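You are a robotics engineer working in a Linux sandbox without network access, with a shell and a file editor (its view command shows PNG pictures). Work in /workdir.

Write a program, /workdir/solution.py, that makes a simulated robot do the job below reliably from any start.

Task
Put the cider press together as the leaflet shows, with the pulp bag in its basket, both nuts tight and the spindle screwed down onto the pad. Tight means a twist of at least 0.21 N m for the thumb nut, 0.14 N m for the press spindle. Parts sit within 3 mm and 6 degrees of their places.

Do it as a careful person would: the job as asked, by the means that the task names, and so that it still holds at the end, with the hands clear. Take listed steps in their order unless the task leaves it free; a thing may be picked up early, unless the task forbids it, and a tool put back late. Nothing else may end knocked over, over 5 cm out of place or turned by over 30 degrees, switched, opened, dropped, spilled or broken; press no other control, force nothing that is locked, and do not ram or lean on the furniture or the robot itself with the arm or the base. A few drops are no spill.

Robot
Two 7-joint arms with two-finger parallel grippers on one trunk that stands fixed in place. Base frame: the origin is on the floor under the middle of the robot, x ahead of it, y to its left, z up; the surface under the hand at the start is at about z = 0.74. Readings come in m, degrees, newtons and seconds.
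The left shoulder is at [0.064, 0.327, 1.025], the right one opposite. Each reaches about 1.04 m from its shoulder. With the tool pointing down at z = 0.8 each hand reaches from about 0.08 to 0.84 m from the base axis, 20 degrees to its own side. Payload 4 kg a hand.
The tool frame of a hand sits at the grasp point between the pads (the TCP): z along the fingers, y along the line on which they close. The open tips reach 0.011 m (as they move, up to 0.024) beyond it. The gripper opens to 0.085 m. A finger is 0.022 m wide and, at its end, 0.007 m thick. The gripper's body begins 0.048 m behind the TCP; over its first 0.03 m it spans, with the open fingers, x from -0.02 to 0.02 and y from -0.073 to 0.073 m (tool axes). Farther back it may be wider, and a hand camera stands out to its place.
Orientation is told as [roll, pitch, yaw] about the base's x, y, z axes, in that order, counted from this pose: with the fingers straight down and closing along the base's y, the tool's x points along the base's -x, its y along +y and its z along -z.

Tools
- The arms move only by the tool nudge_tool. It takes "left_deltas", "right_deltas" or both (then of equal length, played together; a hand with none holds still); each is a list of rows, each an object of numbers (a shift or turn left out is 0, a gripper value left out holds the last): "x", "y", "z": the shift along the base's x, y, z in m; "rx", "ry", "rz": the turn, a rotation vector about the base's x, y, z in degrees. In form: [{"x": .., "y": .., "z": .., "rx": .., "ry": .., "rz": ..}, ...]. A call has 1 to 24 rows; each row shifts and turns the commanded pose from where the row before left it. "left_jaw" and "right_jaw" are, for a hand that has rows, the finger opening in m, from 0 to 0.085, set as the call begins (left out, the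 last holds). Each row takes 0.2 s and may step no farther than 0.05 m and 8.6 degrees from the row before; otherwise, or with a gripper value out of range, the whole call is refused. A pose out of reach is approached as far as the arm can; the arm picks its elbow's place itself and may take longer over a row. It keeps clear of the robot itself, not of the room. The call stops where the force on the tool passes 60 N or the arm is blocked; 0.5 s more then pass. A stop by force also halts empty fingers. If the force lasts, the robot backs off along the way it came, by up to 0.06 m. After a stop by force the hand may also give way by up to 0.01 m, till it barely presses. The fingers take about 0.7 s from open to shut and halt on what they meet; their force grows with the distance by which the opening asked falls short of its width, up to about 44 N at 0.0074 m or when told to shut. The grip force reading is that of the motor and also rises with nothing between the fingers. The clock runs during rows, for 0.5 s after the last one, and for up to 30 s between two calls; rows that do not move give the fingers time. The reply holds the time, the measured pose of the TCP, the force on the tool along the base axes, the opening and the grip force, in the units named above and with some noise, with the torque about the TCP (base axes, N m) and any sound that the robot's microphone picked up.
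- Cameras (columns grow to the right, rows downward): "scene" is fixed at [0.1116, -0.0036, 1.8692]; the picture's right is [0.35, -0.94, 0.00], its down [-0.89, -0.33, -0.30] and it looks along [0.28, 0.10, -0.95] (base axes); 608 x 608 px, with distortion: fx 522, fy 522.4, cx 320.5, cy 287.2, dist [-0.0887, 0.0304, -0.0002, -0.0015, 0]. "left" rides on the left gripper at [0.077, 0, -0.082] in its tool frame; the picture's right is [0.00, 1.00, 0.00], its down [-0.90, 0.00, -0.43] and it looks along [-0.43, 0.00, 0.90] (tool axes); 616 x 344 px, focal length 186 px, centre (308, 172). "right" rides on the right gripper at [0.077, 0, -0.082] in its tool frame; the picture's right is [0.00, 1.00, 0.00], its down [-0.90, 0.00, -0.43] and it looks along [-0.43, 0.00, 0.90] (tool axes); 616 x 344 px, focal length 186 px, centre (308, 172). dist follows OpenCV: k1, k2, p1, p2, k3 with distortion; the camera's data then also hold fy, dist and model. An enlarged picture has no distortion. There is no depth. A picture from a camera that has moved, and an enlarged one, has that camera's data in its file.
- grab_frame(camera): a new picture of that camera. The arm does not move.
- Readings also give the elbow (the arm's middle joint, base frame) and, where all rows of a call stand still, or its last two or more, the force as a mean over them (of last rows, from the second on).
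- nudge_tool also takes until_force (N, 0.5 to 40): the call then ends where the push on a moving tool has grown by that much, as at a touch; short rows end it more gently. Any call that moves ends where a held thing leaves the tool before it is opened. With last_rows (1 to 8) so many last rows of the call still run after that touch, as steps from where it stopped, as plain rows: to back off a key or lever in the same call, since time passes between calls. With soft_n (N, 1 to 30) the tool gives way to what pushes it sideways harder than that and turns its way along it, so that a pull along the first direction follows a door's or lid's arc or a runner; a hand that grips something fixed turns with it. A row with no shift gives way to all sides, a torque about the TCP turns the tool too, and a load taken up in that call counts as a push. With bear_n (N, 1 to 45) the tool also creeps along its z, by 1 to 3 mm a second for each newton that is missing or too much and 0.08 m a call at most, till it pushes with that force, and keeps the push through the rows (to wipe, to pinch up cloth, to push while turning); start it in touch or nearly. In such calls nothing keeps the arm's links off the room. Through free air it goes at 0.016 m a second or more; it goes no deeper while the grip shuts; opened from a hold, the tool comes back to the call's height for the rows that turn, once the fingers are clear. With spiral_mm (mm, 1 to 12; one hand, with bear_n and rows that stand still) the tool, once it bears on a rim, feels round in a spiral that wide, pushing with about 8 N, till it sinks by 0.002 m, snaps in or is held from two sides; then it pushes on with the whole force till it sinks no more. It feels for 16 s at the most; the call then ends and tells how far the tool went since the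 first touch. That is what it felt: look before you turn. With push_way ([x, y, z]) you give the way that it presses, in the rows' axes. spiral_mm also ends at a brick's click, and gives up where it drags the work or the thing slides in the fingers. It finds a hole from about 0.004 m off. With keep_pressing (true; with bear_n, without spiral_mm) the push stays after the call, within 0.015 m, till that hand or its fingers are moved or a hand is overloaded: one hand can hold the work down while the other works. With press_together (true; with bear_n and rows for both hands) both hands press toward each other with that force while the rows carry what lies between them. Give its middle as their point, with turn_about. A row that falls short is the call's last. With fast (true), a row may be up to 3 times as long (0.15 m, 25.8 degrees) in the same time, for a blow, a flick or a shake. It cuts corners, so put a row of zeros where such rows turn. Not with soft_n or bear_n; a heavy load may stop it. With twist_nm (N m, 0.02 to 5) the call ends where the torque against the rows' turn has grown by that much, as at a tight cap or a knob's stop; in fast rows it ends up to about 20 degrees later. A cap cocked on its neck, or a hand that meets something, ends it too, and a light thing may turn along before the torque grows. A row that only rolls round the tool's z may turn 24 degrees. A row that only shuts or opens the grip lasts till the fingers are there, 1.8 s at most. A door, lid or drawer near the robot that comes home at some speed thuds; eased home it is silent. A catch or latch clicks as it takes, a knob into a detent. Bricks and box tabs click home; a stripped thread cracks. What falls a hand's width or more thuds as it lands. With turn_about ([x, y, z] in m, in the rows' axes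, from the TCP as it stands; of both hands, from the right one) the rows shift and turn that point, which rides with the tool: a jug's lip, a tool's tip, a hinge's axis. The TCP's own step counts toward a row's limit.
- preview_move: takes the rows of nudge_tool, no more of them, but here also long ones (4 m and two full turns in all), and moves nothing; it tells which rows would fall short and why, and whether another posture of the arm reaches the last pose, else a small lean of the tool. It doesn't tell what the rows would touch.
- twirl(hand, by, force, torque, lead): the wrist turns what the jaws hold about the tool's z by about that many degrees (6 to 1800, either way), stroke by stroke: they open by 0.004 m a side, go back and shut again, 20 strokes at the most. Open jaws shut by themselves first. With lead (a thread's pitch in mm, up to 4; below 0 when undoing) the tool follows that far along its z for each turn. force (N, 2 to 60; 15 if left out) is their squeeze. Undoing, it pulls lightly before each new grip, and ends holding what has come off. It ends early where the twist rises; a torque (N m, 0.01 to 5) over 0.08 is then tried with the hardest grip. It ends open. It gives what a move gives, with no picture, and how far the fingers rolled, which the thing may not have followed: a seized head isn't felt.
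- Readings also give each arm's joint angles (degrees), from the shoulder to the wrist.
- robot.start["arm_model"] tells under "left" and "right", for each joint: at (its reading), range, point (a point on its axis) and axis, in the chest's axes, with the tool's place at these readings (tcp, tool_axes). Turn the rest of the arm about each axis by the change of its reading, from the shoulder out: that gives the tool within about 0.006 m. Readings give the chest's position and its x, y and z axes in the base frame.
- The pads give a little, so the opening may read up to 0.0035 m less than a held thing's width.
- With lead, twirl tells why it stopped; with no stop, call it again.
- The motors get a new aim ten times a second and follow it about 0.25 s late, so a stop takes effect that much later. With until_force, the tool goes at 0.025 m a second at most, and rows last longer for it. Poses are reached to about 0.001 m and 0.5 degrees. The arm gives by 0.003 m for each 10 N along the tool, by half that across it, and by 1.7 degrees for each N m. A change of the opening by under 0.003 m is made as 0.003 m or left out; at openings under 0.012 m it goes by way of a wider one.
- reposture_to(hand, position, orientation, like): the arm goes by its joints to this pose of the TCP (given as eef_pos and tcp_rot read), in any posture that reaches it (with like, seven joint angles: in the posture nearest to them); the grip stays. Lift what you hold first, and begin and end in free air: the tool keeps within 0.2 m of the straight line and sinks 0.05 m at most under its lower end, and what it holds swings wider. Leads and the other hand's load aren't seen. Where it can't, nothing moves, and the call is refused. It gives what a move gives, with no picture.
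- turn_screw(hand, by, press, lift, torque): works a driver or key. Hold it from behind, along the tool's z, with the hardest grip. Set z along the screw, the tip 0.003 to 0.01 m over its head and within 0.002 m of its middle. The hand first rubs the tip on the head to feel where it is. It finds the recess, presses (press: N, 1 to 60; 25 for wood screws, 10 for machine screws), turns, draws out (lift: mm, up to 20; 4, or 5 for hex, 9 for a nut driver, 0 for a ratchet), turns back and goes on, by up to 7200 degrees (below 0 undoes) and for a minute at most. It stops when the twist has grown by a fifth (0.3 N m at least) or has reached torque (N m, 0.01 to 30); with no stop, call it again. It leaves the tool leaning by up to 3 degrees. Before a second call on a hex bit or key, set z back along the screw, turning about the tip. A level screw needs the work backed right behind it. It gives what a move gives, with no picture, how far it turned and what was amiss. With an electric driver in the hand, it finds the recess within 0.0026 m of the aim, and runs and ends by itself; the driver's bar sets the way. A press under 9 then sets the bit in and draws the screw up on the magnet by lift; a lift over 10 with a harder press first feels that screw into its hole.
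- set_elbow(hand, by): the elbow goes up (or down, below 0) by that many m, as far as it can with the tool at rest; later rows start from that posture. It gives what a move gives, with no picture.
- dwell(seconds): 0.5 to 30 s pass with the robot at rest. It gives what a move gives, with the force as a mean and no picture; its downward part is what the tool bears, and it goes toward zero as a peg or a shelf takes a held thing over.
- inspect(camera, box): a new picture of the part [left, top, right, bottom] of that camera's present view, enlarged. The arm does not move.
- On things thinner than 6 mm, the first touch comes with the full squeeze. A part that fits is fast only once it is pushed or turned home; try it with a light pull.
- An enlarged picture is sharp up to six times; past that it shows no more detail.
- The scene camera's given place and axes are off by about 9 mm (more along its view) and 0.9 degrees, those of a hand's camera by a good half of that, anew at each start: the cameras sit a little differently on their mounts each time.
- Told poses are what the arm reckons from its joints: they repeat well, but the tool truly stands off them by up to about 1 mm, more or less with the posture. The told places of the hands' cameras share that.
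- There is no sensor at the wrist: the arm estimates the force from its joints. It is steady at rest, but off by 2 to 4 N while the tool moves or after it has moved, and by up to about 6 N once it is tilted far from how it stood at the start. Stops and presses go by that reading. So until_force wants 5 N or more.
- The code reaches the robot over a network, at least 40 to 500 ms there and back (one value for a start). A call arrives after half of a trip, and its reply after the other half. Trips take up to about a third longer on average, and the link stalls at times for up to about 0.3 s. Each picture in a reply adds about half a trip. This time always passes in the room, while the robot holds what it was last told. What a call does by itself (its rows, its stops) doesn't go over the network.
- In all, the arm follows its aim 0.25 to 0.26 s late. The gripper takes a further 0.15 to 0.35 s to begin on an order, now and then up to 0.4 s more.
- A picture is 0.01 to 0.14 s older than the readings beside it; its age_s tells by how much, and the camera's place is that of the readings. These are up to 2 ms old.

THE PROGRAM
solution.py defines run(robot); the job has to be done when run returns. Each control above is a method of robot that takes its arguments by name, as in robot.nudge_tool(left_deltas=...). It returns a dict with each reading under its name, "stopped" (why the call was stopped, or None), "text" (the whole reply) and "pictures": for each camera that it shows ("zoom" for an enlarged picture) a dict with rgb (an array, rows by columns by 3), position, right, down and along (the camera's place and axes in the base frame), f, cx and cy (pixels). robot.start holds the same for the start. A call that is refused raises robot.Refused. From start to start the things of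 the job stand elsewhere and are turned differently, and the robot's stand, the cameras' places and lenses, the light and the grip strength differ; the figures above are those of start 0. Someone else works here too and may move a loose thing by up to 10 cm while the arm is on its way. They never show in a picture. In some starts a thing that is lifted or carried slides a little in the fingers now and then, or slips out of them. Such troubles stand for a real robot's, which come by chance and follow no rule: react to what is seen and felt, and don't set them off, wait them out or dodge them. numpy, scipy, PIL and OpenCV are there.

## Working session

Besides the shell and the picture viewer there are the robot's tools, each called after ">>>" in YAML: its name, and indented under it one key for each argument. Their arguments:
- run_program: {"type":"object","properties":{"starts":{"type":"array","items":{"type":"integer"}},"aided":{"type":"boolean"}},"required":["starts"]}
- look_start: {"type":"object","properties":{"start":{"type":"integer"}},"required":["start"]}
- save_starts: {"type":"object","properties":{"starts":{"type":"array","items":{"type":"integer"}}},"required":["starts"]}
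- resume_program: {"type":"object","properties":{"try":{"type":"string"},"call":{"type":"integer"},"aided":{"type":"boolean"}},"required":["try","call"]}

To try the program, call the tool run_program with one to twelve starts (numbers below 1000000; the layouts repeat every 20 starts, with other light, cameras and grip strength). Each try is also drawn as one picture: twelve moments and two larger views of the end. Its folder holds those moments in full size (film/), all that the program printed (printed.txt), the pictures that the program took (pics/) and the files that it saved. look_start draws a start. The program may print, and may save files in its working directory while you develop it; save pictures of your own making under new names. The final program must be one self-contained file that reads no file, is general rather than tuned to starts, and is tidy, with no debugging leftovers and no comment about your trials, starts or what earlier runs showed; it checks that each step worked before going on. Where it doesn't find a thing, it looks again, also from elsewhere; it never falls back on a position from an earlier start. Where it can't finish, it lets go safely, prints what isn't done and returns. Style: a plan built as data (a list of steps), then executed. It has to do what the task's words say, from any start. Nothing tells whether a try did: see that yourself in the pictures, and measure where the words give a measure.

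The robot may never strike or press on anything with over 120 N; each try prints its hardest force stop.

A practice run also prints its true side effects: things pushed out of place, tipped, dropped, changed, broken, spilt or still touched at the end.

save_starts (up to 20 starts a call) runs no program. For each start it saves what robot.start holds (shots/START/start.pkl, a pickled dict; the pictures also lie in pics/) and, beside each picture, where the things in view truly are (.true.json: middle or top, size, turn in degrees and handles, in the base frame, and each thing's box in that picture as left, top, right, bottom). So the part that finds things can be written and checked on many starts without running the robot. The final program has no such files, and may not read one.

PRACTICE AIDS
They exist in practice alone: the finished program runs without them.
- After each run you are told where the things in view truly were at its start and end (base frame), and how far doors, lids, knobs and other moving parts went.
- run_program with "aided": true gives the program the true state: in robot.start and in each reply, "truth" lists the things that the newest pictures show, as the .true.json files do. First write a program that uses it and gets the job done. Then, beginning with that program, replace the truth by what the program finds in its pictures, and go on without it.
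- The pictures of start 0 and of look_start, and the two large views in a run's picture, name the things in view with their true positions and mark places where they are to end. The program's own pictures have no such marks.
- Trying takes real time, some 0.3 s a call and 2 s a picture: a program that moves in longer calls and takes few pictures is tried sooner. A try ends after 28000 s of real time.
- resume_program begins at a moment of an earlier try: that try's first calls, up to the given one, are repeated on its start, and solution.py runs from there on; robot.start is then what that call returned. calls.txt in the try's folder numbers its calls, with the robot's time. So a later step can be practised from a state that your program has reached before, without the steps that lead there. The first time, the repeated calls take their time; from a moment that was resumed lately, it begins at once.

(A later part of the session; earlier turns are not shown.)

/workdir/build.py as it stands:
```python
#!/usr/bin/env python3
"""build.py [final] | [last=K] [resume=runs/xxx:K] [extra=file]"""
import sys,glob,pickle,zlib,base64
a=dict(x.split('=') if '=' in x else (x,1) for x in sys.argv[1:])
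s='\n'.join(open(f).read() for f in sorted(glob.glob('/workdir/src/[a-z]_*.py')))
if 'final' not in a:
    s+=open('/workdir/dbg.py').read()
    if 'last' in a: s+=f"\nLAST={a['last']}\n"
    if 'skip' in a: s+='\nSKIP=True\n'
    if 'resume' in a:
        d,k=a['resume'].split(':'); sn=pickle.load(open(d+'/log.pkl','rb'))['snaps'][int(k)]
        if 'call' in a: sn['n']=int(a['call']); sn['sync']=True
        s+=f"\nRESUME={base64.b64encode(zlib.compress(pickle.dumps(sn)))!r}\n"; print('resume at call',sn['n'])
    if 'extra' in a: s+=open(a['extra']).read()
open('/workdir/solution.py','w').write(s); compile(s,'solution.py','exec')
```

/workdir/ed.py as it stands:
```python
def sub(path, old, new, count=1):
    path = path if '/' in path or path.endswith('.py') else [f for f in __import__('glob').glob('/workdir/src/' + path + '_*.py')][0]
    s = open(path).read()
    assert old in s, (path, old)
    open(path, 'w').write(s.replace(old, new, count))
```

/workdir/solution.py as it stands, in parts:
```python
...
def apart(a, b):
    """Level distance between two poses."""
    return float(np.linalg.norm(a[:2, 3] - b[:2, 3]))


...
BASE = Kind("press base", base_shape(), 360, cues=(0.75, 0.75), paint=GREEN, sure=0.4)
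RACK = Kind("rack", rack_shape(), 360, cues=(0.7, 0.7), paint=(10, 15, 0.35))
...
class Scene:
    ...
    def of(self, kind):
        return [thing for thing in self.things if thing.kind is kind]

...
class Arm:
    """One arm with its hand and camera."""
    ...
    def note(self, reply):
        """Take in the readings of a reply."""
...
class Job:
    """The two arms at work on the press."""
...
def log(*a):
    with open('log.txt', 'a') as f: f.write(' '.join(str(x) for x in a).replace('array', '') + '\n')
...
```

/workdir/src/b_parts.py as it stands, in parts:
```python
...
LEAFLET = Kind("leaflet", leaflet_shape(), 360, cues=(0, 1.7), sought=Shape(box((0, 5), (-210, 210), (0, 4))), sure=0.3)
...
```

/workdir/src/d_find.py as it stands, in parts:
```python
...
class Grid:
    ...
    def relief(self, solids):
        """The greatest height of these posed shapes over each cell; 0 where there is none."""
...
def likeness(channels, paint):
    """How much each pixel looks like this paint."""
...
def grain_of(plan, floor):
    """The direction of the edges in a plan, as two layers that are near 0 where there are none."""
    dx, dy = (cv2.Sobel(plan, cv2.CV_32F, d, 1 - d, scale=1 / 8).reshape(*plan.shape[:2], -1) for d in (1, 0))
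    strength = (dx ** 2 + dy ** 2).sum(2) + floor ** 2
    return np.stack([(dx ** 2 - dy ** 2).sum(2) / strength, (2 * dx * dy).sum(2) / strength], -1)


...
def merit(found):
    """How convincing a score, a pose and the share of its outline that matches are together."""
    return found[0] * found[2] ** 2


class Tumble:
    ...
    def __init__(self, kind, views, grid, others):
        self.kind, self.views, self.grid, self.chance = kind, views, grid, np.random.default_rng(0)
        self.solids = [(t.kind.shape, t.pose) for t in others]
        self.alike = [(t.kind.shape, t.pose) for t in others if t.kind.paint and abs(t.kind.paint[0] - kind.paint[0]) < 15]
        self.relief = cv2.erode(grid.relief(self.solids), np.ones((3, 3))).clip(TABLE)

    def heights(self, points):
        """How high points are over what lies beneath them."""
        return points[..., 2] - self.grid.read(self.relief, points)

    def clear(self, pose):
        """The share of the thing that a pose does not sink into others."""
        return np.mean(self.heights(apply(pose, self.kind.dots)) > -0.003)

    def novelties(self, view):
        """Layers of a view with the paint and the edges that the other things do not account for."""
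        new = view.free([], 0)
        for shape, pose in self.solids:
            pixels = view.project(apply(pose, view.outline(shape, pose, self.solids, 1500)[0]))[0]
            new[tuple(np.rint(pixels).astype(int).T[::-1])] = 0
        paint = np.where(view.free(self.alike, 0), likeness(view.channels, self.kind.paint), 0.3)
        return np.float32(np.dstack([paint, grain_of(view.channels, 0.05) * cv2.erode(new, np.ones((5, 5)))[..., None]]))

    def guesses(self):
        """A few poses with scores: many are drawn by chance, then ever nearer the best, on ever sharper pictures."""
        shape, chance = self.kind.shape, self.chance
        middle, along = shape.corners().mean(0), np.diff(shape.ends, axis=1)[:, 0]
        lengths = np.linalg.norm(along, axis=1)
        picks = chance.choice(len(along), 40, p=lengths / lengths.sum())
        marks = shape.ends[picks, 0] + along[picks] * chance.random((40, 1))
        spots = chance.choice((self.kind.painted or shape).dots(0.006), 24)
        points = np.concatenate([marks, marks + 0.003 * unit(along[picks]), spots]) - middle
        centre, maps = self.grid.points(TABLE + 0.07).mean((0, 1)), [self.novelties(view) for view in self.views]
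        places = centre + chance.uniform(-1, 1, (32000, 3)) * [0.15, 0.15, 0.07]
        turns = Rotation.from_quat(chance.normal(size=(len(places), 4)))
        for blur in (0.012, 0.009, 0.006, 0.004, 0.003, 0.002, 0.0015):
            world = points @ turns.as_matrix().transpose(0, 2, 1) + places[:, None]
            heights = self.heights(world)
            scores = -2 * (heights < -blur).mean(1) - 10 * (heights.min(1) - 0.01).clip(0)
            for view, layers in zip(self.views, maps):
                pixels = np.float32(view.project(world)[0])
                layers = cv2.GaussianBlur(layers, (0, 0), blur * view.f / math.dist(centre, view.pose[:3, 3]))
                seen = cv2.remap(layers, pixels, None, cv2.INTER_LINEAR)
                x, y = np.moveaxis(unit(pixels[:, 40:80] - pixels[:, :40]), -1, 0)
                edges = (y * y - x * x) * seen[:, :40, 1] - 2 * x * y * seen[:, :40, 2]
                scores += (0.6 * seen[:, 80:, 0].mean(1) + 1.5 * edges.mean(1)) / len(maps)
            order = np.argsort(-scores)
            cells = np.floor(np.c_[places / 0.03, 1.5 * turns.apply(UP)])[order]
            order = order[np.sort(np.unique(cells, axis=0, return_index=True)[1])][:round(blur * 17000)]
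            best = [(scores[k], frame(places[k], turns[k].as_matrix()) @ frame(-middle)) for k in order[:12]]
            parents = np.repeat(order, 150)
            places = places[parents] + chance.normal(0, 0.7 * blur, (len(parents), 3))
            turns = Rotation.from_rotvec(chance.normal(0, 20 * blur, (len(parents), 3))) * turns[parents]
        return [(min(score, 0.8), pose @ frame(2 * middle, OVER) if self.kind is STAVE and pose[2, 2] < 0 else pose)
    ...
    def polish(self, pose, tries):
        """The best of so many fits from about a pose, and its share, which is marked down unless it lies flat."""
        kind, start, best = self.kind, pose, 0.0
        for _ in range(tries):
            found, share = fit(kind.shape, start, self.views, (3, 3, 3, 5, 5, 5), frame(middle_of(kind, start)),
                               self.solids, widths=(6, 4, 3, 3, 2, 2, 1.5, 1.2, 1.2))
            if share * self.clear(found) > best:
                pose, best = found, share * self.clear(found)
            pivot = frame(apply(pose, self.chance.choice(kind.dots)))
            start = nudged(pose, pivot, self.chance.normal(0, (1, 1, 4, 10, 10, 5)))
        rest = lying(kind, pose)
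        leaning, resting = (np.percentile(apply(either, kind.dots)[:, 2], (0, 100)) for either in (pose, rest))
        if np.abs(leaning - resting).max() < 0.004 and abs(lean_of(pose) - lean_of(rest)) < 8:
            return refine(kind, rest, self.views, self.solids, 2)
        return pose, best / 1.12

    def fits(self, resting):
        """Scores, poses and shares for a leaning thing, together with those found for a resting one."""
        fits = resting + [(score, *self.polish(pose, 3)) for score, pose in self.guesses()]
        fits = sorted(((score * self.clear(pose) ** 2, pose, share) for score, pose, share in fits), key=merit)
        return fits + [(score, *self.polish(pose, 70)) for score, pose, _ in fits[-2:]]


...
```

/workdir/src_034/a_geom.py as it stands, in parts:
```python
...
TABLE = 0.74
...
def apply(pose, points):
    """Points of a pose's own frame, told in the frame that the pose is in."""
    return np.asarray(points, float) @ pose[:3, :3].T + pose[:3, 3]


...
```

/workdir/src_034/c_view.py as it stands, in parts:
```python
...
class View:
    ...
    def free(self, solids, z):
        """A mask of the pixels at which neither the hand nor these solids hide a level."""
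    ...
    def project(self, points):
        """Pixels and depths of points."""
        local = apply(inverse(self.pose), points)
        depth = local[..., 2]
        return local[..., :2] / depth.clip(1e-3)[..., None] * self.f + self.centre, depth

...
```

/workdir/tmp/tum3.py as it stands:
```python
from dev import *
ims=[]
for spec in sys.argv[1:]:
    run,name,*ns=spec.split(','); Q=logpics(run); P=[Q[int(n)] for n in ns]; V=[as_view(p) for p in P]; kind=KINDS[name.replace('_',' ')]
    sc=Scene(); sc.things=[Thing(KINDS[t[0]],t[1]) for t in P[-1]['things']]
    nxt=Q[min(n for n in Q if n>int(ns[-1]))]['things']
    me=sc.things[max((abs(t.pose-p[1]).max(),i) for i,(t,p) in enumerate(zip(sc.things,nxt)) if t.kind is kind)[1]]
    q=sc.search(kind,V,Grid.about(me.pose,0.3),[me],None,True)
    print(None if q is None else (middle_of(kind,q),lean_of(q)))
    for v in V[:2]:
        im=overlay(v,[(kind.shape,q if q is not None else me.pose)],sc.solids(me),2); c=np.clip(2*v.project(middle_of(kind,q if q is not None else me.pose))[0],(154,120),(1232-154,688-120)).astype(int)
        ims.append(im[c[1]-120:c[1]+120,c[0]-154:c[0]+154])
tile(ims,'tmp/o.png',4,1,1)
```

View /workdir/tmp/o.png

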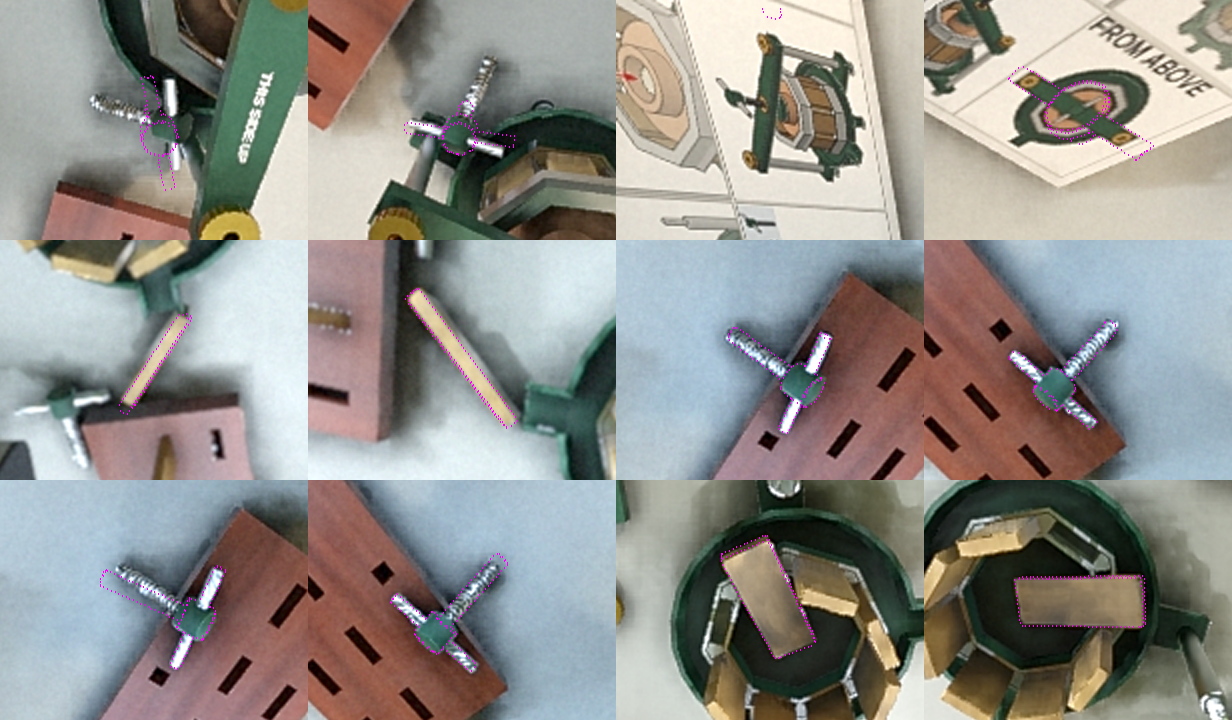

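```bash
cd /workdir && cat > tmp/e7.py <<'E'
from ed import sub
sub('d','''        self.alike = [(t.kind.shape, t.pose) for t in others if t.kind.paint and abs(t.kind.paint[0] - kind.paint[0]) < 15]
        self.relief = cv2.erode(grid.relief(self.solids), np.ones((3, 3))).clip(TABLE)
''','''        low = [(shape, pose) for shape, pose in self.solids if pose[2, 3] < TABLE + 0.145]
        self.relief = cv2.erode(grid.relief(low), np.ones((3, 3))).clip(TABLE)
        self.maps = [self.novelties(view, others) for view in views]
''')
sub('d','''    def clear(self, pose):
        """The share of the thing that a pose does not sink into others."""
        return np.mean(self.heights(apply(pose, self.kind.dots)) > -0.003)

    def novelties(self, view):
        """Layers of a view with the paint and the edges that the other things do not account for."""
        new = view.free([], 0)
''','''    def likely(self, pose):
        """A weight for a pose: it should not sink into other things, and it should cover what they leave unexplained."""
        points = apply(pose, self.kind.dots)
        covered = [cv2.remap(layers, np.float32(view.project(points[None])[0]), None, cv2.INTER_LINEAR)[0, :, ::3].max(1)
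                   for view, layers in zip(self.views, self.maps)]
        return np.mean(self.heights(points) > -0.003) * min(1.0, 0.4 + np.mean(covered))

    def novelties(self, view, others):
        """The paint, and the direction and strength of the edges, that other things do not account for in a view."""
        alike = [(t.kind.shape, t.pose) for t in others if t.kind.paint and abs(t.kind.paint[0] - self.kind.paint[0]) < 15]
        new = view.free([(t.kind.shape, t.pose) for t in others if t.kind is LEAFLET], 0)
''')
sub('d','''        paint = np.where(view.free(self.alike, 0), likeness(view.channels, self.kind.paint), 0.3)
        return np.float32(np.dstack([paint, grain_of(view.channels, 0.05) * cv2.erode(new, np.ones((5, 5)))[..., None]]))
''','''        paint = np.where(view.free(alike, 0) & new, likeness(view.channels, self.kind.paint), 0.3)
        grain = grain_of(view.channels, 0.06) * cv2.erode(new, np.ones((5, 5)))[..., None]
        return np.float32(np.dstack([paint, grain, cv2.blur(np.linalg.norm(grain, axis=2), (3, 3))]))
''')
sub('d','''        centre, maps = self.grid.points(TABLE + 0.07).mean((0, 1)), [self.novelties(view) for view in self.views]
''','''        centre = self.grid.points(TABLE + 0.07).mean((0, 1))
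''')
sub('d','zip(self.views, maps)','zip(self.views, self.maps)')
sub('d','''                edges = (y * y - x * x) * seen[:, :40, 1] - 2 * x * y * seen[:, :40, 2]
                scores += (0.6 * seen[:, 80:, 0].mean(1) + 1.5 * edges.mean(1)) / len(maps)''','''                edges = (y * y - x * x) * seen[:, :40, 1] - 2 * x * y * seen[:, :40, 2] + seen[:, :40, 3]
                scores += (0.6 * seen[:, 80:, 0].mean(1) + 0.8 * edges.mean(1)) / len(self.views)''')
sub('d','''            if share * self.clear(found) > best:
                pose, best = found, share * self.clear(found)
''','''            if share * self.likely(found) > best[0] * best[1]:
                pose, best = found, (share, self.likely(found))
''')
sub('d','kind, start, best = self.kind, pose, 0.0','kind, start, best = self.kind, pose, (0.0, 0.0)')
sub('d','return pose, best / 1.12','return pose, best[0] / 1.12')
sub('d','''        fits = sorted(((score * self.clear(pose) ** 2, pose, share) for score, pose, share in fits), key=merit)
        return fits + [(score, *self.polish(pose, 70)) for score, pose, _ in fits[-2:]]
''','''        fits.sort(key=lambda found: merit(found) * self.likely(found[1]) ** 2)
        fits += [(score, *self.polish(pose, 70)) for score, pose, _ in fits[-2:]]
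        return [(score * self.likely(pose) ** 2, pose, share) for score, pose, share in fits]
''')
E
./py tmp/e7.py; sed -i 's/^    q=sc.search/    _f=Tumble.fits\n    def ff(s,r):\n        F=_f(s,r); [print("   ",round(a,2),round(c,2),round(s.likely(b),2),middle_of(kind,b).round(3),round(lean_of(b))) for a,b,c in sorted(F,key=merit)[:-4:-1]]; return F\n    Tumble.fits=ff\n    q=sc.search/; s/^    print(None if/    Tumble.fits=_f; print(None if/' tmp/tum3.py; time ./py tmp/tum3.py 029_start41,spindle,550,552 029_start41,spindle,556,558 028_start45,stave,232,234 034_start116,spindle,610,612 034_start116,spindle,620,622 034_start118,stave,240,242
```

```text
    0.71 0.7 0.94 [0.454 0.201 0.769] 53
    0.7 0.7 0.94 [0.455 0.2   0.771] 53
    0.7 0.69 0.94 [0.454 0.201 0.769] 54
(array([0.454 , 0.2009, 0.7686]), 52.96678590901726)
    0.7 0.68 0.95 [0.454 0.201 0.769] 53
    0.63 0.57 0.9 [0.454 0.206 0.771] 52
    0.73 0.51 0.96 [0.436 0.191 0.815] 26
(array([0.4542, 0.201 , 0.769 ]), 52.77968102823867)
    1.41 0.72 1.0 [0.451 0.15  0.768] 74
    1.41 0.71 1.0 [0.45  0.147 0.775] 80
    1.41 0.68 1.0 [0.452 0.149 0.756] 90
(array([0.4514, 0.1502, 0.7679]), 74.37465053526533)
    1.31 0.65 1.0 [0.561 0.256 0.766] 53
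    1.31 0.63 1.0 [0.566 0.258 0.777] 84
    1.31 0.53 1.0 [0.502 0.258 0.777] 84
(array([0.5613, 0.2556, 0.7662]), 53.289867866584956)
    1.31 0.59 1.0 [0.566 0.258 0.777] 84
    1.31 0.58 1.0 [0.566 0.257 0.777] 84
    1.03 0.58 0.89 [0.509 0.253 0.773] 60
(array([0.5658, 0.2581, 0.777 ]), 84.10804094284936)
    0.8 0.75 1.0 [0.438 0.069 0.801] 74
    0.8 0.74 1.0 [0.438 0.068 0.801] 74
    0.8 0.73 1.0 [0.438 0.068 0.802] 74
(array([0.4383, 0.0685, 0.8013]), 73.87984359723103)
real	1m8.015s
user	1m33.157s
sys	0m2.757s
```

View /workdir/tmp/o.png

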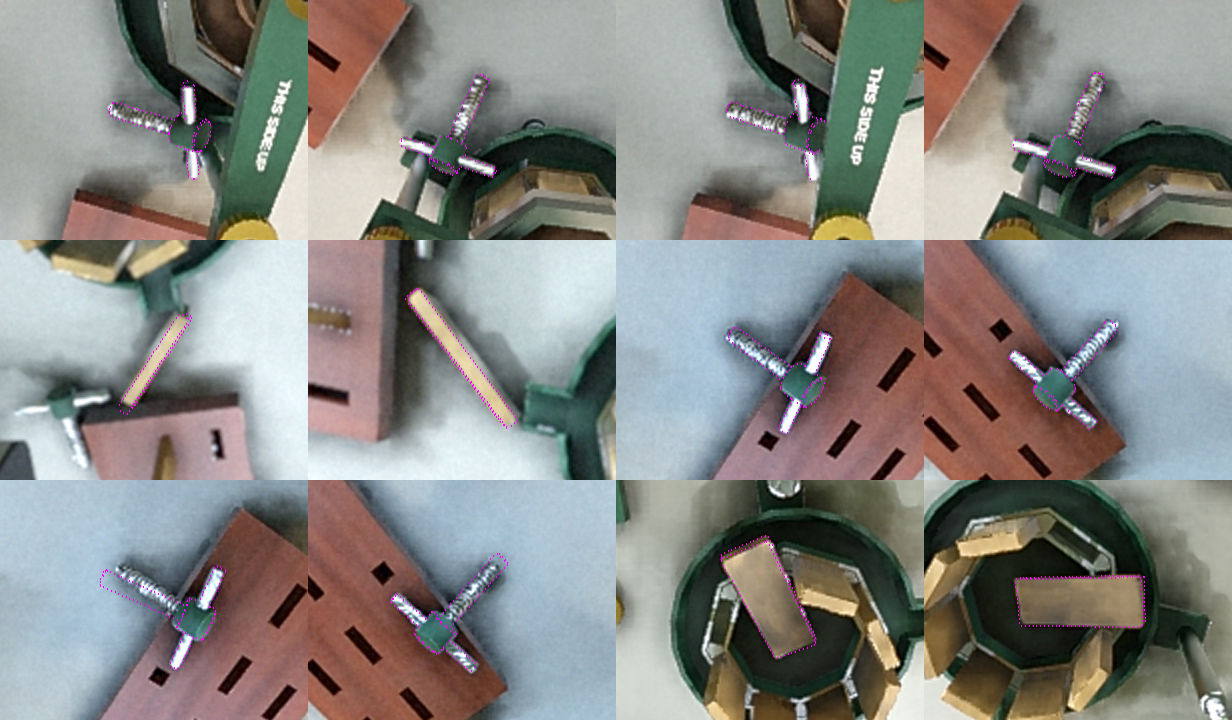

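```bash
cd /workdir && ./py - <<'E'
from ed import sub
sub('d','self.chance.normal(0, (1, 1, 4, 10, 10, 5)))','self.chance.normal(0, (1, 1, 4, 10, 10, 5)) * self.chance.uniform(0.3, 2))')
E
cat > tmp/drop2.py <<'E'

# ---- practice only: let things fall near the press to exercise the recovery
import random
CHANCE = {'thumb nut': 0.4, 'stave': 0.25, 'pulp bag': 0.0, 'pressure pad': 0.0, 'spindle': 0.8, 'pressing plate': 0.0}
_close = Job.close_on
def close_on(job, thing, grasp):
    first = not getattr(thing, 'fell', False) and grasp.place.on not in (None, RACK)
    _close(job, thing, grasp)
    rng = random.Random(str(thing.pose.round(3)))
    if first: thing.fell = True
    if first and rng.random() < CHANCE.get(thing.kind.name, 0.0): STATE['drop'] = rng.uniform(0.04, 0.2)
Job.close_on = close_on
_play = Arm.play
def play(arm, path, opening=None, **o):
    d = STATE.pop('drop', None)
    if d is None or not arm.held or o or len(path) < 6: return _play(arm, path, opening, **o)
    n = next((i for i, p in enumerate(path) if apart(p, arm.scene.of(BASE)[0].pose) < d + 0.03), len(path))
    n = max(1, min(n, len(path) - 1))
    _play(arm, path[:n]); thing, arm.held = arm.held, None
    log('INDUCED', thing.kind.name, n, 'of', len(path), thing.pose[:3, 3].round(3))
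    _play(arm, path[n:n + 1], arm.grip.opening / 1000); _play(arm, [arm.aim], 0.0)
    arm.held = thing; arm.note(arm.reply)
Arm.play = play
E
tmp/simall 0 24; ./build.py extra=tmp/drop2.py; grep -n "^def\|^class" solution.py | wc -l
```

```text
24
20 L 0 ok 17s ring:l8 late:r45T late:r45T  pad:l38T  pad:r0T  pad:r45T  nut:l52T  nut:r0T  nut:r52T  nut:r16T 
121
```

>>> run_program:
  starts: [121,122,123,124,125,126,127,128]
  aided: true

```text
start 121: the program ran to its end; ended at 2799 s after 1132 calls; force stops 0; side effects: none; picture: runs/035_start121/film.png
truly, at the start (base frame, m): press base middle [0.401, 0.096, 0.831], turned -90.0 degrees; pocket ring middle [0.238, 0.376, 0.752], turned 77.0 degrees; stave middle [0.42, 0.524, 0.792], turned -96.0 degrees; stave middle [0.413, 0.459, 0.792], turned -96.0 degrees; stave middle [0.406, 0.393, 0.792], turned -96.0 degrees; stave middle [0.398, 0.328, 0.792], turned -96.0 degrees; stave middle [0.465, 0.519, 0.792], turned -96.0 degrees; stave middle [0.458, 0.454, 0.792], turned -96.0 degrees; stave middle [0.45, 0.388, 0.792], turned -96.0 degrees; stave middle [0.443, 0.323, 0.792], turned -96.0 degrees; top hoop middle [0.326, -0.152, 0.75], turned -107.0 degrees; pulp bag middle [0.277, 0.621, 0.784], turned 48.0 degrees; pressing plate middle [0.299, -0.322, 0.755], turned -28.0 degrees; pressure pad middle [0.582, 0.214, 0.748], turned 46.0 degrees; cross beam middle [0.509, -0.253, 0.748], turned -97.0 degrees; thumb nut middle [0.542, 0.093, 0.747], turned 148.0 degrees
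truly, at the end (base frame, m): press base middle [0.401, 0.096, 0.831], turned -90.0 degrees; pocket ring middle [0.412, 0.095, 0.788], turned 0.0 degrees; stave middle [0.433, 0.046, 0.826], turned -157.0 degrees; stave middle [0.362, 0.116, 0.826], turned 68.0 degrees; stave middle [0.392, 0.145, 0.826], turned 22.0 degrees; stave middle [0.462, 0.115, 0.826], turned 113.0 degrees; stave middle [0.391, 0.045, 0.826], turned 158.0 degrees; stave middle [0.362, 0.074, 0.826], turned 112.0 degrees; stave middle [0.433, 0.145, 0.826], turned -23.0 degrees; stave middle [0.461, 0.074, 0.826], turned 68.0 degrees; top hoop middle [0.411, 0.096, 0.864], turned -89.0 degrees; pulp bag middle [0.412, 0.096, 0.826], turned -43.0 degrees; pressing plate middle [0.412, 0.096, 0.863], turned 17.0 degrees; pressure pad middle [0.412, 0.096, 0.88], turned 21.0 degrees; cross beam middle [0.412, 0.096, 0.904], turned -89.0 degrees; thumb nut middle [0.412, 0.214, 0.919], turned -124.0 degrees
stand stave 5 in its pocket: the stave slipped out of the fingers
stand stave 6 in its pocket: the stave slipped out of the fingers
stand stave 8 in its pocket: the stave slipped out of the fingers
start the first thumb nut on its thread: the thumb nut slipped out of the fingers
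start the first thumb nut on its thread: the fingers met something on their way to the thumb nut
start the first thumb nut on its thread: the fingers met something on their way to the thumb nut
start the first thumb nut on its thread: the thumb nut slipped out of the fingers
start the first thumb nut on its thread: the fingers met something on their way to the thumb nut
start the second thumb nut on its thread: the thumb nut slipped out of the fingers
start the spindle on its thread: the spindle slipped out of the fingers
start the spindle on its thread: the spindle slipped out of the fingers
The press is put together.

start 122: the program ran to its end; ended at 2851 s after 1182 calls; force stops 0; side effects: none; picture: runs/035_start122/film.png
truly, at the start (base frame, m): press base middle [0.468, -0.018, 0.831], turned -10.0 degrees; pocket ring middle [0.371, 0.243, 0.752], turned -95.0 degrees; stave middle [0.579, 0.439, 0.792], turned -110.0 degrees; stave middle [0.556, 0.377, 0.792], turned -110.0 degrees; stave middle [0.534, 0.315, 0.792], turned -110.0 degrees; stave middle [0.512, 0.253, 0.792], turned -110.0 degrees; stave middle [0.621, 0.424, 0.792], turned -110.0 degrees; stave middle [0.599, 0.362, 0.792], turned -110.0 degrees; stave middle [0.577, 0.3, 0.792], turned -110.0 degrees; stave middle [0.554, 0.238, 0.792], turned -110.0 degrees; top hoop middle [0.412, -0.245, 0.75], turned -93.0 degrees; pulp bag middle [0.396, 0.433, 0.784], turned -26.0 degrees; pressing plate middle [0.363, -0.474, 0.755], turned -65.0 degrees; pressure pad middle [0.678, -0.006, 0.748], turned -82.0 degrees; cross beam middle [0.554, -0.414, 0.748], turned 101.0 degrees; thumb nut middle [0.773, -0.32, 0.747], turned 170.0 degrees
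truly, at the end (base frame, m): press base middle [0.468, -0.018, 0.831], turned -10.0 degrees; pocket ring middle [0.47, -0.007, 0.788], turned -145.0 degrees; stave middle [0.515, -0.036, 0.826], turned -122.0 degrees; stave middle [0.418, -0.019, 0.826], turned 103.0 degrees; stave middle [0.458, 0.045, 0.826], turned -168.0 degrees; stave middle [0.499, 0.038, 0.826], turned -32.0 degrees; stave middle [0.482, -0.06, 0.826], turned -168.0 degrees; stave middle [0.441, -0.053, 0.826], turned 147.0 degrees; stave middle [0.425, 0.021, 0.826], turned -122.0 degrees; stave middle [0.523, 0.005, 0.826], turned -77.0 degrees; top hoop middle [0.471, -0.007, 0.864], turned -55.0 degrees; pulp bag middle [0.47, -0.006, 0.826], turned -81.0 degrees; pressing plate middle [0.47, -0.007, 0.863], turned 1.0 degrees; pressure pad middle [0.47, -0.008, 0.88], turned -62.0 degrees; cross beam middle [0.47, -0.007, 0.904], turned -9.0 degrees; thumb nut middle [0.587, -0.026, 0.919], turned -92.0 degrees
stand stave 3 in its pocket: the stave slipped out of the fingers
stand stave 6 in its pocket: the stave slipped out of the fingers
stand stave 7 in its pocket: the stave slipped out of the fingers
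stand stave 8 in its pocket: the stave slipped out of the fingers
stand stave 8 in its pocket: the stave does not sit right
start the first thumb nut on its thread: the thumb nut slipped out of the fingers
start the first thumb nut on its thread: it found no way there; nothing moved
start the second thumb nut on its thread: the thumb nut slipped out of the fingers
start the spindle on its thread: the spindle is not where it should be
start the spindle on its thread: the spindle slipped out of the fingers
The press is put together.

start 123: the program ran to its end; ended at 1585 s after 654 calls; force stops 0; side effects: none; picture: runs/035_start123/film.png
truly, at the start (base frame, m): press base middle [0.389, 0.109, 0.831], turned -171.0 degrees; pocket ring middle [0.295, 0.325, 0.752], turned -100.0 degrees; stave middle [0.474, 0.563, 0.792], turned -98.0 degrees; stave middle [0.465, 0.498, 0.792], turned -98.0 degrees; stave middle [0.456, 0.432, 0.792], turned -98.0 degrees; stave middle [0.447, 0.367, 0.792], turned -98.0 degrees; stave middle [0.519, 0.557, 0.792], turned -98.0 degrees; stave middle [0.509, 0.492, 0.792], turned -98.0 degrees; stave middle [0.5, 0.426, 0.792], turned -98.0 degrees; stave middle [0.491, 0.361, 0.792], turned -98.0 degrees; top hoop middle [0.338, -0.134, 0.75], turned -169.0 degrees; pulp bag middle [0.334, 0.503, 0.784], turned 76.0 degrees; pressing plate middle [0.405, -0.36, 0.755], turned 90.0 degrees; pressure pad middle [0.491, -0.1, 0.748], turned -90.0 degrees; cross beam middle [0.571, -0.188, 0.748], turned 82.0 degrees; thumb nut middle [0.624, 0.016, 0.747], turned 57.0 degrees
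truly, at the end (base frame, m): press base middle [0.389, 0.109, 0.831], turned -171.0 degrees; pocket ring middle [0.391, 0.097, 0.788], turned -171.0 degrees; stave middle [0.378, 0.044, 0.826], turned -14.0 degrees; stave middle [0.339, 0.11, 0.826], turned 76.0 degrees; stave middle [0.404, 0.149, 0.826], turned -14.0 degrees; stave middle [0.437, 0.124, 0.826], turned -59.0 degrees; stave middle [0.419, 0.05, 0.826], turned -149.0 degrees; stave middle [0.345, 0.068, 0.826], turned 121.0 degrees; stave middle [0.364, 0.143, 0.826], turned 32.0 degrees; stave middle [0.443, 0.084, 0.826], turned -104.0 degrees; top hoop middle [0.392, 0.096, 0.864], turned -172.0 degrees; pulp bag middle [0.391, 0.097, 0.826], turned 9.0 degrees; pressing plate middle [0.391, 0.097, 0.863], turned 147.0 degrees; pressure pad middle [0.391, 0.097, 0.88], turned -66.0 degrees; cross beam middle [0.391, 0.097, 0.904], turned 9.0 degrees; thumb nut middle [0.516, 0.088, 0.753], turned -177.0 degrees
stand stave 1 in its pocket: the stave slipped out of the fingers
stand stave 3 in its pocket: the stave slipped out of the fingers
stand stave 6 in its pocket: the stave slipped out of the fingers
stand stave 6 in its pocket: the stave is not where it should be
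lay the pressing plate on the bag: the pressing plate slipped out of the fingers
start the first thumb nut on its thread: the thumb nut slipped out of the fingers
start the first thumb nut on its thread: the thumb nut cannot be taken as it lies
start the first thumb nut on its thread: the thumb nut cannot be taken as it lies
start the first thumb nut on its thread: the thumb nut cannot be taken as it lies
start the first thumb nut on its thread: the thumb nut cannot be taken as it lies
start the first thumb nut on its thread: the thumb nut cannot be taken as it lies
Stopped: the thumb nut cannot be taken as it lies. Not done: start the first thumb nut on its thread; tighten the first thumb nut; start the second thumb nut on its thread; tighten the second thumb nut; start the spindle on its thread; tighten the spindle; take the hands away

start 124: the program ran to its end; ended at 1402 s after 656 calls; force stops 0; side effects: none; picture: runs/035_start124/film.png
truly, at the start (base frame, m): press base middle [0.397, -0.035, 0.831], turned 179.0 degrees; pocket ring middle [0.341, 0.22, 0.752], turned -82.0 degrees; stave middle [0.475, 0.375, 0.792], turned -91.0 degrees; stave middle [0.474, 0.309, 0.792], turned -91.0 degrees; stave middle [0.474, 0.243, 0.792], turned -91.0 degrees; stave middle [0.473, 0.177, 0.792], turned -91.0 degrees; stave middle [0.52, 0.375, 0.792], turned -91.0 degrees; stave middle [0.519, 0.309, 0.792], turned -91.0 degrees; stave middle [0.519, 0.243, 0.792], turned -91.0 degrees; stave middle [0.518, 0.177, 0.792], turned -91.0 degrees; top hoop middle [0.388, -0.29, 0.75], turned 79.0 degrees; pulp bag middle [0.333, 0.401, 0.784], turned -51.0 degrees; pressing plate middle [0.338, -0.518, 0.755], turned -56.0 degrees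; pressure pad middle [0.639, -0.162, 0.748], turned 69.0 degrees; cross beam middle [0.529, -0.312, 0.748], turned -81.0 degrees; thumb nut middle [0.62, -0.306, 0.747], turned -24.0 degrees
truly, at the end (base frame, m): press base middle [0.397, -0.035, 0.831], turned 179.0 degrees; pocket ring middle [0.396, -0.047, 0.788], turned -92.0 degrees; stave middle [0.415, -0.097, 0.826], turned -159.0 degrees; stave middle [0.346, -0.066, 0.826], turned -69.0 degrees; stave middle [0.377, 0.004, 0.826], turned -159.0 degrees; stave middle [0.446, -0.028, 0.826], turned -69.0 degrees; stave middle [0.445, -0.069, 0.826], turned -114.0 degrees; stave middle [0.374, -0.096, 0.826], turned -24.0 degrees; stave middle [0.346, -0.025, 0.826], turned -114.0 degrees; stave middle [0.418, 0.002, 0.826], turned -24.0 degrees; top hoop middle [0.395, -0.047, 0.864], turned 134.0 degrees; pulp bag middle [0.396, -0.046, 0.826], turned -113.0 degrees; pressing plate middle [0.397, -0.046, 0.863], turned 17.0 degrees; pressure pad middle [0.397, -0.046, 0.88], turned 82.0 degrees; cross beam middle [0.397, -0.046, 0.904], turned 179.0 degrees; thumb nut middle [0.515, -0.049, 0.919], turned 93.0 degrees
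stand stave 7 in its pocket: the stave slipped out of the fingers
start the second thumb nut on its thread: the thumb nut slipped out of the fingers
start the second thumb nut on its thread: the left arm was held up
start the second thumb nut on its thread: the left arm was held up
start the second thumb nut on its thread: the left arm was held up
start the second thumb nut on its thread: the left arm was held up
start the second thumb nut on its thread: the left arm was held up
Stopped: the left arm was held up. Not done: start the second thumb nut on its thread; tighten the second thumb nut; start the spindle on its thread; tighten the spindle; take the hands away

start 125: the program ran to its end; ended at 2136 s after 892 calls; force stops 0; side effects: none; picture: runs/035_start125/film.png
truly, at the start (base frame, m): press base middle [0.427, 0.003, 0.831], turned 177.0 degrees; pocket ring middle [0.299, 0.27, 0.752], turned 80.0 degrees; stave middle [0.433, 0.439, 0.792], turned -94.0 degrees; stave middle [0.429, 0.373, 0.792], turned -94.0 degrees; stave middle [0.424, 0.307, 0.792], turned -94.0 degrees; stave middle [0.42, 0.242, 0.792], turned -94.0 degrees; stave middle [0.478, 0.436, 0.792], turned -94.0 degrees; stave middle [0.474, 0.37, 0.792], turned -94.0 degrees; stave middle [0.469, 0.304, 0.792], turned -94.0 degrees; stave middle [0.465, 0.239, 0.792], turned -94.0 degrees; top hoop middle [0.327, -0.25, 0.75], turned -85.0 degrees; pulp bag middle [0.317, 0.452, 0.784], turned -118.0 degrees; pressing plate middle [0.388, -0.429, 0.755], turned -29.0 degrees; pressure pad middle [0.506, -0.228, 0.748], turned -180.0 degrees; cross beam middle [0.591, -0.306, 0.748], turned -176.0 degrees; thumb nut middle [0.632, -0.391, 0.747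], turned -143.0 degrees
truly, at the end (base frame, m): press base middle [0.428, 0.003, 0.831], turned 178.0 degrees; pocket ring middle [0.427, -0.009, 0.788], turned 42.0 degrees; stave middle [0.475, -0.032, 0.826], turned -115.0 degrees; stave middle [0.375, -0.027, 0.826], turned -70.0 degrees; stave middle [0.409, 0.043, 0.826], turned 20.0 degrees; stave middle [0.449, 0.04, 0.826], turned 155.0 degrees; stave middle [0.444, -0.059, 0.826], turned 20.0 degrees; stave middle [0.403, -0.057, 0.826], turned -25.0 degrees; stave middle [0.377, 0.015, 0.826], turned -116.0 degrees; stave middle [0.477, 0.009, 0.826], turned -70.0 degrees; top hoop middle [0.425, -0.009, 0.864], turned -48.0 degrees; pulp bag middle [0.426, -0.008, 0.826], turned 180.0 degrees; pressing plate middle [0.427, -0.008, 0.863], turned 28.0 degrees; pressure pad middle [0.426, -0.008, 0.88], turned -152.0 degrees; cross beam middle [0.427, -0.008, 0.904], turned 178.0 degrees; thumb nut middle [0.545, -0.014, 0.919], turned -13.0 degrees
stand stave 2 in its pocket: the stave slipped out of the fingers
stand stave 7 in its pocket: the stave slipped out of the fingers
start the second thumb nut on its thread: the thumb nut slipped out of the fingers
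start the spindle on its thread: the spindle slipped out of the fingers
The press is put together.

start 126: the program ran to its end; ended at 506 s after 166 calls; force stops 0; side effects: none; picture: runs/035_start126/film.png
truly, at the start (base frame, m): press base middle [0.489, -0.04, 0.831], turned -94.0 degrees; pocket ring middle [0.369, 0.233, 0.752], turned 116.0 degrees; stave middle [0.505, 0.36, 0.792], turned -86.0 degrees; stave middle [0.509, 0.294, 0.792], turned -86.0 degrees; stave middle [0.514, 0.228, 0.792], turned -86.0 degrees; stave middle [0.518, 0.162, 0.792], turned -86.0 degrees; stave middle [0.55, 0.363, 0.792], turned -86.0 degrees; stave middle [0.554, 0.297, 0.792], turned -86.0 degrees; stave middle [0.558, 0.231, 0.792], turned -86.0 degrees; stave middle [0.563, 0.165, 0.792], turned -86.0 degrees; top hoop middle [0.442, -0.285, 0.75], turned -91.0 degrees; pulp bag middle [0.304, 0.393, 0.784], turned 90.0 degrees; pressing plate middle [0.385, -0.503, 0.755], turned 169.0 degrees; pressure pad middle [0.29, -0.063, 0.748], turned -162.0 degrees; cross beam middle [0.565, -0.334, 0.748], turned -88.0 degrees; thumb nut middle [0.701, -0.368, 0.747], turned -29.0 degrees
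truly, at the end (base frame, m): press base middle [0.489, -0.04, 0.831], turned -94.0 degrees; pocket ring middle [0.5, -0.04, 0.788], turned 85.0 degrees; stave middle [0.505, 0.36, 0.792], turned -86.0 degrees; stave middle [0.509, 0.294, 0.792], turned -86.0 degrees; stave middle [0.513, 0.228, 0.792], turned -86.0 degrees; stave middle [0.543, 0.066, 0.774], turned 158.0 degrees; stave middle [0.55, 0.363, 0.792], turned -86.0 degrees; stave middle [0.554, 0.297, 0.792], turned -86.0 degrees; stave middle [0.558, 0.231, 0.792], turned -86.0 degrees; stave middle [0.563, 0.165, 0.792], turned -86.0 degrees; top hoop middle [0.442, -0.285, 0.75], turned -91.0 degrees; pulp bag middle [0.304, 0.393, 0.784], turned 90.0 degrees; pressing plate middle [0.385, -0.503, 0.755], turned 169.0 degrees; pressure pad middle [0.29, -0.063, 0.748], turned -162.0 degrees; cross beam middle [0.565, -0.334, 0.748], turned -88.0 degrees; thumb nut middle [0.701, -0.368, 0.747], turned -29.0 degrees
find the parts: no top hoop is to be seen
stand stave 1 in its pocket: the stave slipped out of the fingers
stand stave 1 in its pocket: the stave cannot be taken as it lies
stand stave 1 in its pocket: the stave cannot be taken as it lies
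stand stave 1 in its pocket: the stave cannot be taken as it lies
stand stave 1 in its pocket: the stave cannot be taken as it lies
stand stave 1 in its pocket: the stave cannot be taken as it lies
Stopped: the stave cannot be taken as it lies. Not done: stand stave 1 in its pocket; stand stave 2 in its pocket; stand stave 3 in its pocket; stand stave 4 in its pocket; stand stave 5 in its pocket; stand stave 6 in its pocket; stand stave 7 in its pocket; stand stave 8 in its pocket; set the top hoop on the staves; put the pulp bag in the basket; lay the pressing plate on the bag; set the pressure pad on the plate; lay the cross beam over the studs; start the first thumb nut on its thread; tighten the first thumb nut; start the second thumb nut on its thread; tighten the second thumb nut; start the spindle on its thread; tighten the spindle; take the hands away

start 127: the program ran to its end; ended at 1980 s after 865 calls; force stops 0; side effects: none; picture: runs/035_start127/film.png
truly, at the start (base frame, m): press base middle [0.471, -0.012, 0.831], turned 19.0 degrees; pocket ring middle [0.372, 0.247, 0.752], turned -122.0 degrees; stave middle [0.529, 0.424, 0.792], turned -92.0 degrees; stave middle [0.527, 0.358, 0.792], turned -92.0 degrees; stave middle [0.525, 0.292, 0.792], turned -92.0 degrees; stave middle [0.523, 0.226, 0.792], turned -92.0 degrees; stave middle [0.574, 0.423, 0.792], turned -92.0 degrees; stave middle [0.572, 0.357, 0.792], turned -92.0 degrees; stave middle [0.57, 0.291, 0.792], turned -92.0 degrees; stave middle [0.568, 0.225, 0.792], turned -92.0 degrees; top hoop middle [0.359, -0.309, 0.75], turned 1.0 degrees; pulp bag middle [0.407, 0.46, 0.784], turned -45.0 degrees; pressing plate middle [0.321, -0.473,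 0.755], turned 18.0 degrees; pressure pad middle [0.473, -0.345, 0.748], turned 175.0 degrees; cross beam middle [0.627, -0.332, 0.748], turned 44.0 degrees; thumb nut middle [0.44, -0.504, 0.747], turned -144.0 degrees
truly, at the end (base frame, m): press base middle [0.471, -0.012, 0.831], turned 19.0 degrees; pocket ring middle [0.468, -0.002, 0.788], turned -116.0 degrees; stave middle [0.503, -0.043, 0.826], turned -138.0 degrees; stave middle [0.427, -0.038, 0.826], turned -49.0 degrees; stave middle [0.432, 0.038, 0.826], turned -139.0 degrees; stave middle [0.508, 0.033, 0.826], turned -48.0 degrees; stave middle [0.521, -0.006, 0.826], turned 87.0 degrees; stave middle [0.465, -0.057, 0.826], turned 177.0 degrees; stave middle [0.414, 0.001, 0.826], turned -93.0 degrees; stave middle [0.471, 0.051, 0.826], turned -4.0 degrees; top hoop middle [0.466, -0.003, 0.865], turned 20.0 degrees; pulp bag middle [0.467, -0.001, 0.826], turned -101.0 degrees; pressing plate middle [0.468, -0.002, 0.863], turned 81.0 degrees; pressure pad middle [0.469, -0.003, 0.88], turned -151.0 degrees; cross beam middle [0.468, -0.002, 0.904], turned 19.0 degrees; thumb nut middle [0.356, -0.039, 0.919], turned 15.0 degrees
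stand stave 5 in its pocket: the stave slipped out of the fingers
stand stave 6 in its pocket: the stave slipped out of the fingers
stand stave 8 in its pocket: the stave slipped out of the fingers
start the spindle on its thread: the spindle slipped out of the fingers
start the spindle on its thread: the spindle cannot be taken as it lies
start the spindle on its thread: the spindle cannot be taken as it lies
start the spindle on its thread: the spindle cannot be taken as it lies
start the spindle on its thread: the spindle cannot be taken as it lies
start the spindle on its thread: the spindle cannot be taken as it lies
Stopped: the spindle cannot be taken as it lies. Not done: start the spindle on its thread; tighten the spindle; take the hands away

start 128: the program ran to its end; ended at 1009 s after 412 calls; force stops 0; side effects: none; picture: runs/035_start128/film.png
truly, at the start (base frame, m): press base middle [0.479, 0.064, 0.831], turned 15.0 degrees; pocket ring middle [0.428, 0.301, 0.752], turned 13.0 degrees; stave middle [0.619, 0.455, 0.792], turned -86.0 degrees; stave middle [0.624, 0.389, 0.792], turned -86.0 degrees; stave middle [0.628, 0.323, 0.792], turned -86.0 degrees; stave middle [0.633, 0.258, 0.792], turned -86.0 degrees; stave middle [0.664, 0.458, 0.792], turned -86.0 degrees; stave middle [0.669, 0.392, 0.792], turned -86.0 degrees; stave middle [0.673, 0.326, 0.792], turned -86.0 degrees; stave middle [0.678, 0.261, 0.792], turned -86.0 degrees; top hoop middle [0.463, -0.181, 0.75], turned -168.0 degrees; pulp bag middle [0.422, 0.469, 0.784], turned 135.0 degrees; pressing plate middle [0.441, -0.379, 0.755], turned -173.0 degrees; pressure pad middle [0.556, -0.405, 0.748], turned -140.0 degrees; cross beam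 middle [0.643, -0.22, 0.748], turned -85.0 degrees; thumb nut middle [0.68, 0.081, 0.747], turned -119.0 degrees
truly, at the end (base frame, m): press base middle [0.479, 0.064, 0.831], turned 15.0 degrees; pocket ring middle [0.476, 0.075, 0.788], turned -76.0 degrees; stave middle [0.539, 0.129, 0.795], turned 41.0 degrees; stave middle [0.444, 0.119, 0.826], turned 36.0 degrees; stave middle [0.52, 0.107, 0.826], turned 126.0 degrees; stave middle [0.508, 0.032, 0.826], turned -144.0 degrees; stave middle [0.664, 0.458, 0.792], turned -86.0 degrees; stave middle [0.423, 0.084, 0.826], turned -100.0 degrees; stave middle [0.484, 0.127, 0.826], turned -9.0 degrees; stave middle [0.53, 0.067, 0.826], turned -99.0 degrees; top hoop middle [0.463, -0.181, 0.75], turned -168.0 degrees; pulp bag middle [0.422, 0.469, 0.784], turned 135.0 degrees; pressing plate middle [0.441, -0.379, 0.755], turned -173.0 degrees; pressure pad middle [0.556, -0.405, 0.748], turned -140.0 degrees; cross beam middle [0.643, -0.22, 0.748], turned -85.0 degrees; thumb nut middle [0.68, 0.081, 0.747], turned -119.0 degrees
stand stave 2 in its pocket: the stave slipped out of the fingers
stand stave 3 in its pocket: the stave slipped out of the fingers
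stand stave 4 in its pocket: the stave slipped out of the fingers
stand stave 7 in its pocket: the stave slipped out of the fingers
stand stave 7 in its pocket: the stave cannot be taken as it lies
stand stave 7 in its pocket: the stave cannot be taken as it lies
stand stave 7 in its pocket: the stave cannot be taken as it lies
stand stave 7 in its pocket: the stave cannot be taken as it lies
stand stave 7 in its pocket: the stave cannot be taken as it lies
Stopped: the stave cannot be taken as it lies. Not done: stand stave 7 in its pocket; stand stave 8 in its pocket; set the top hoop on the staves; put the pulp bag in the basket; lay the pressing plate on the bag; set the pressure pad on the plate; lay the cross beam over the studs; start the first thumb nut on its thread; tighten the first thumb nut; start the second thumb nut on its thread; tighten the second thumb nut; start the spindle on its thread; tighten the spindle; take the hands away
```

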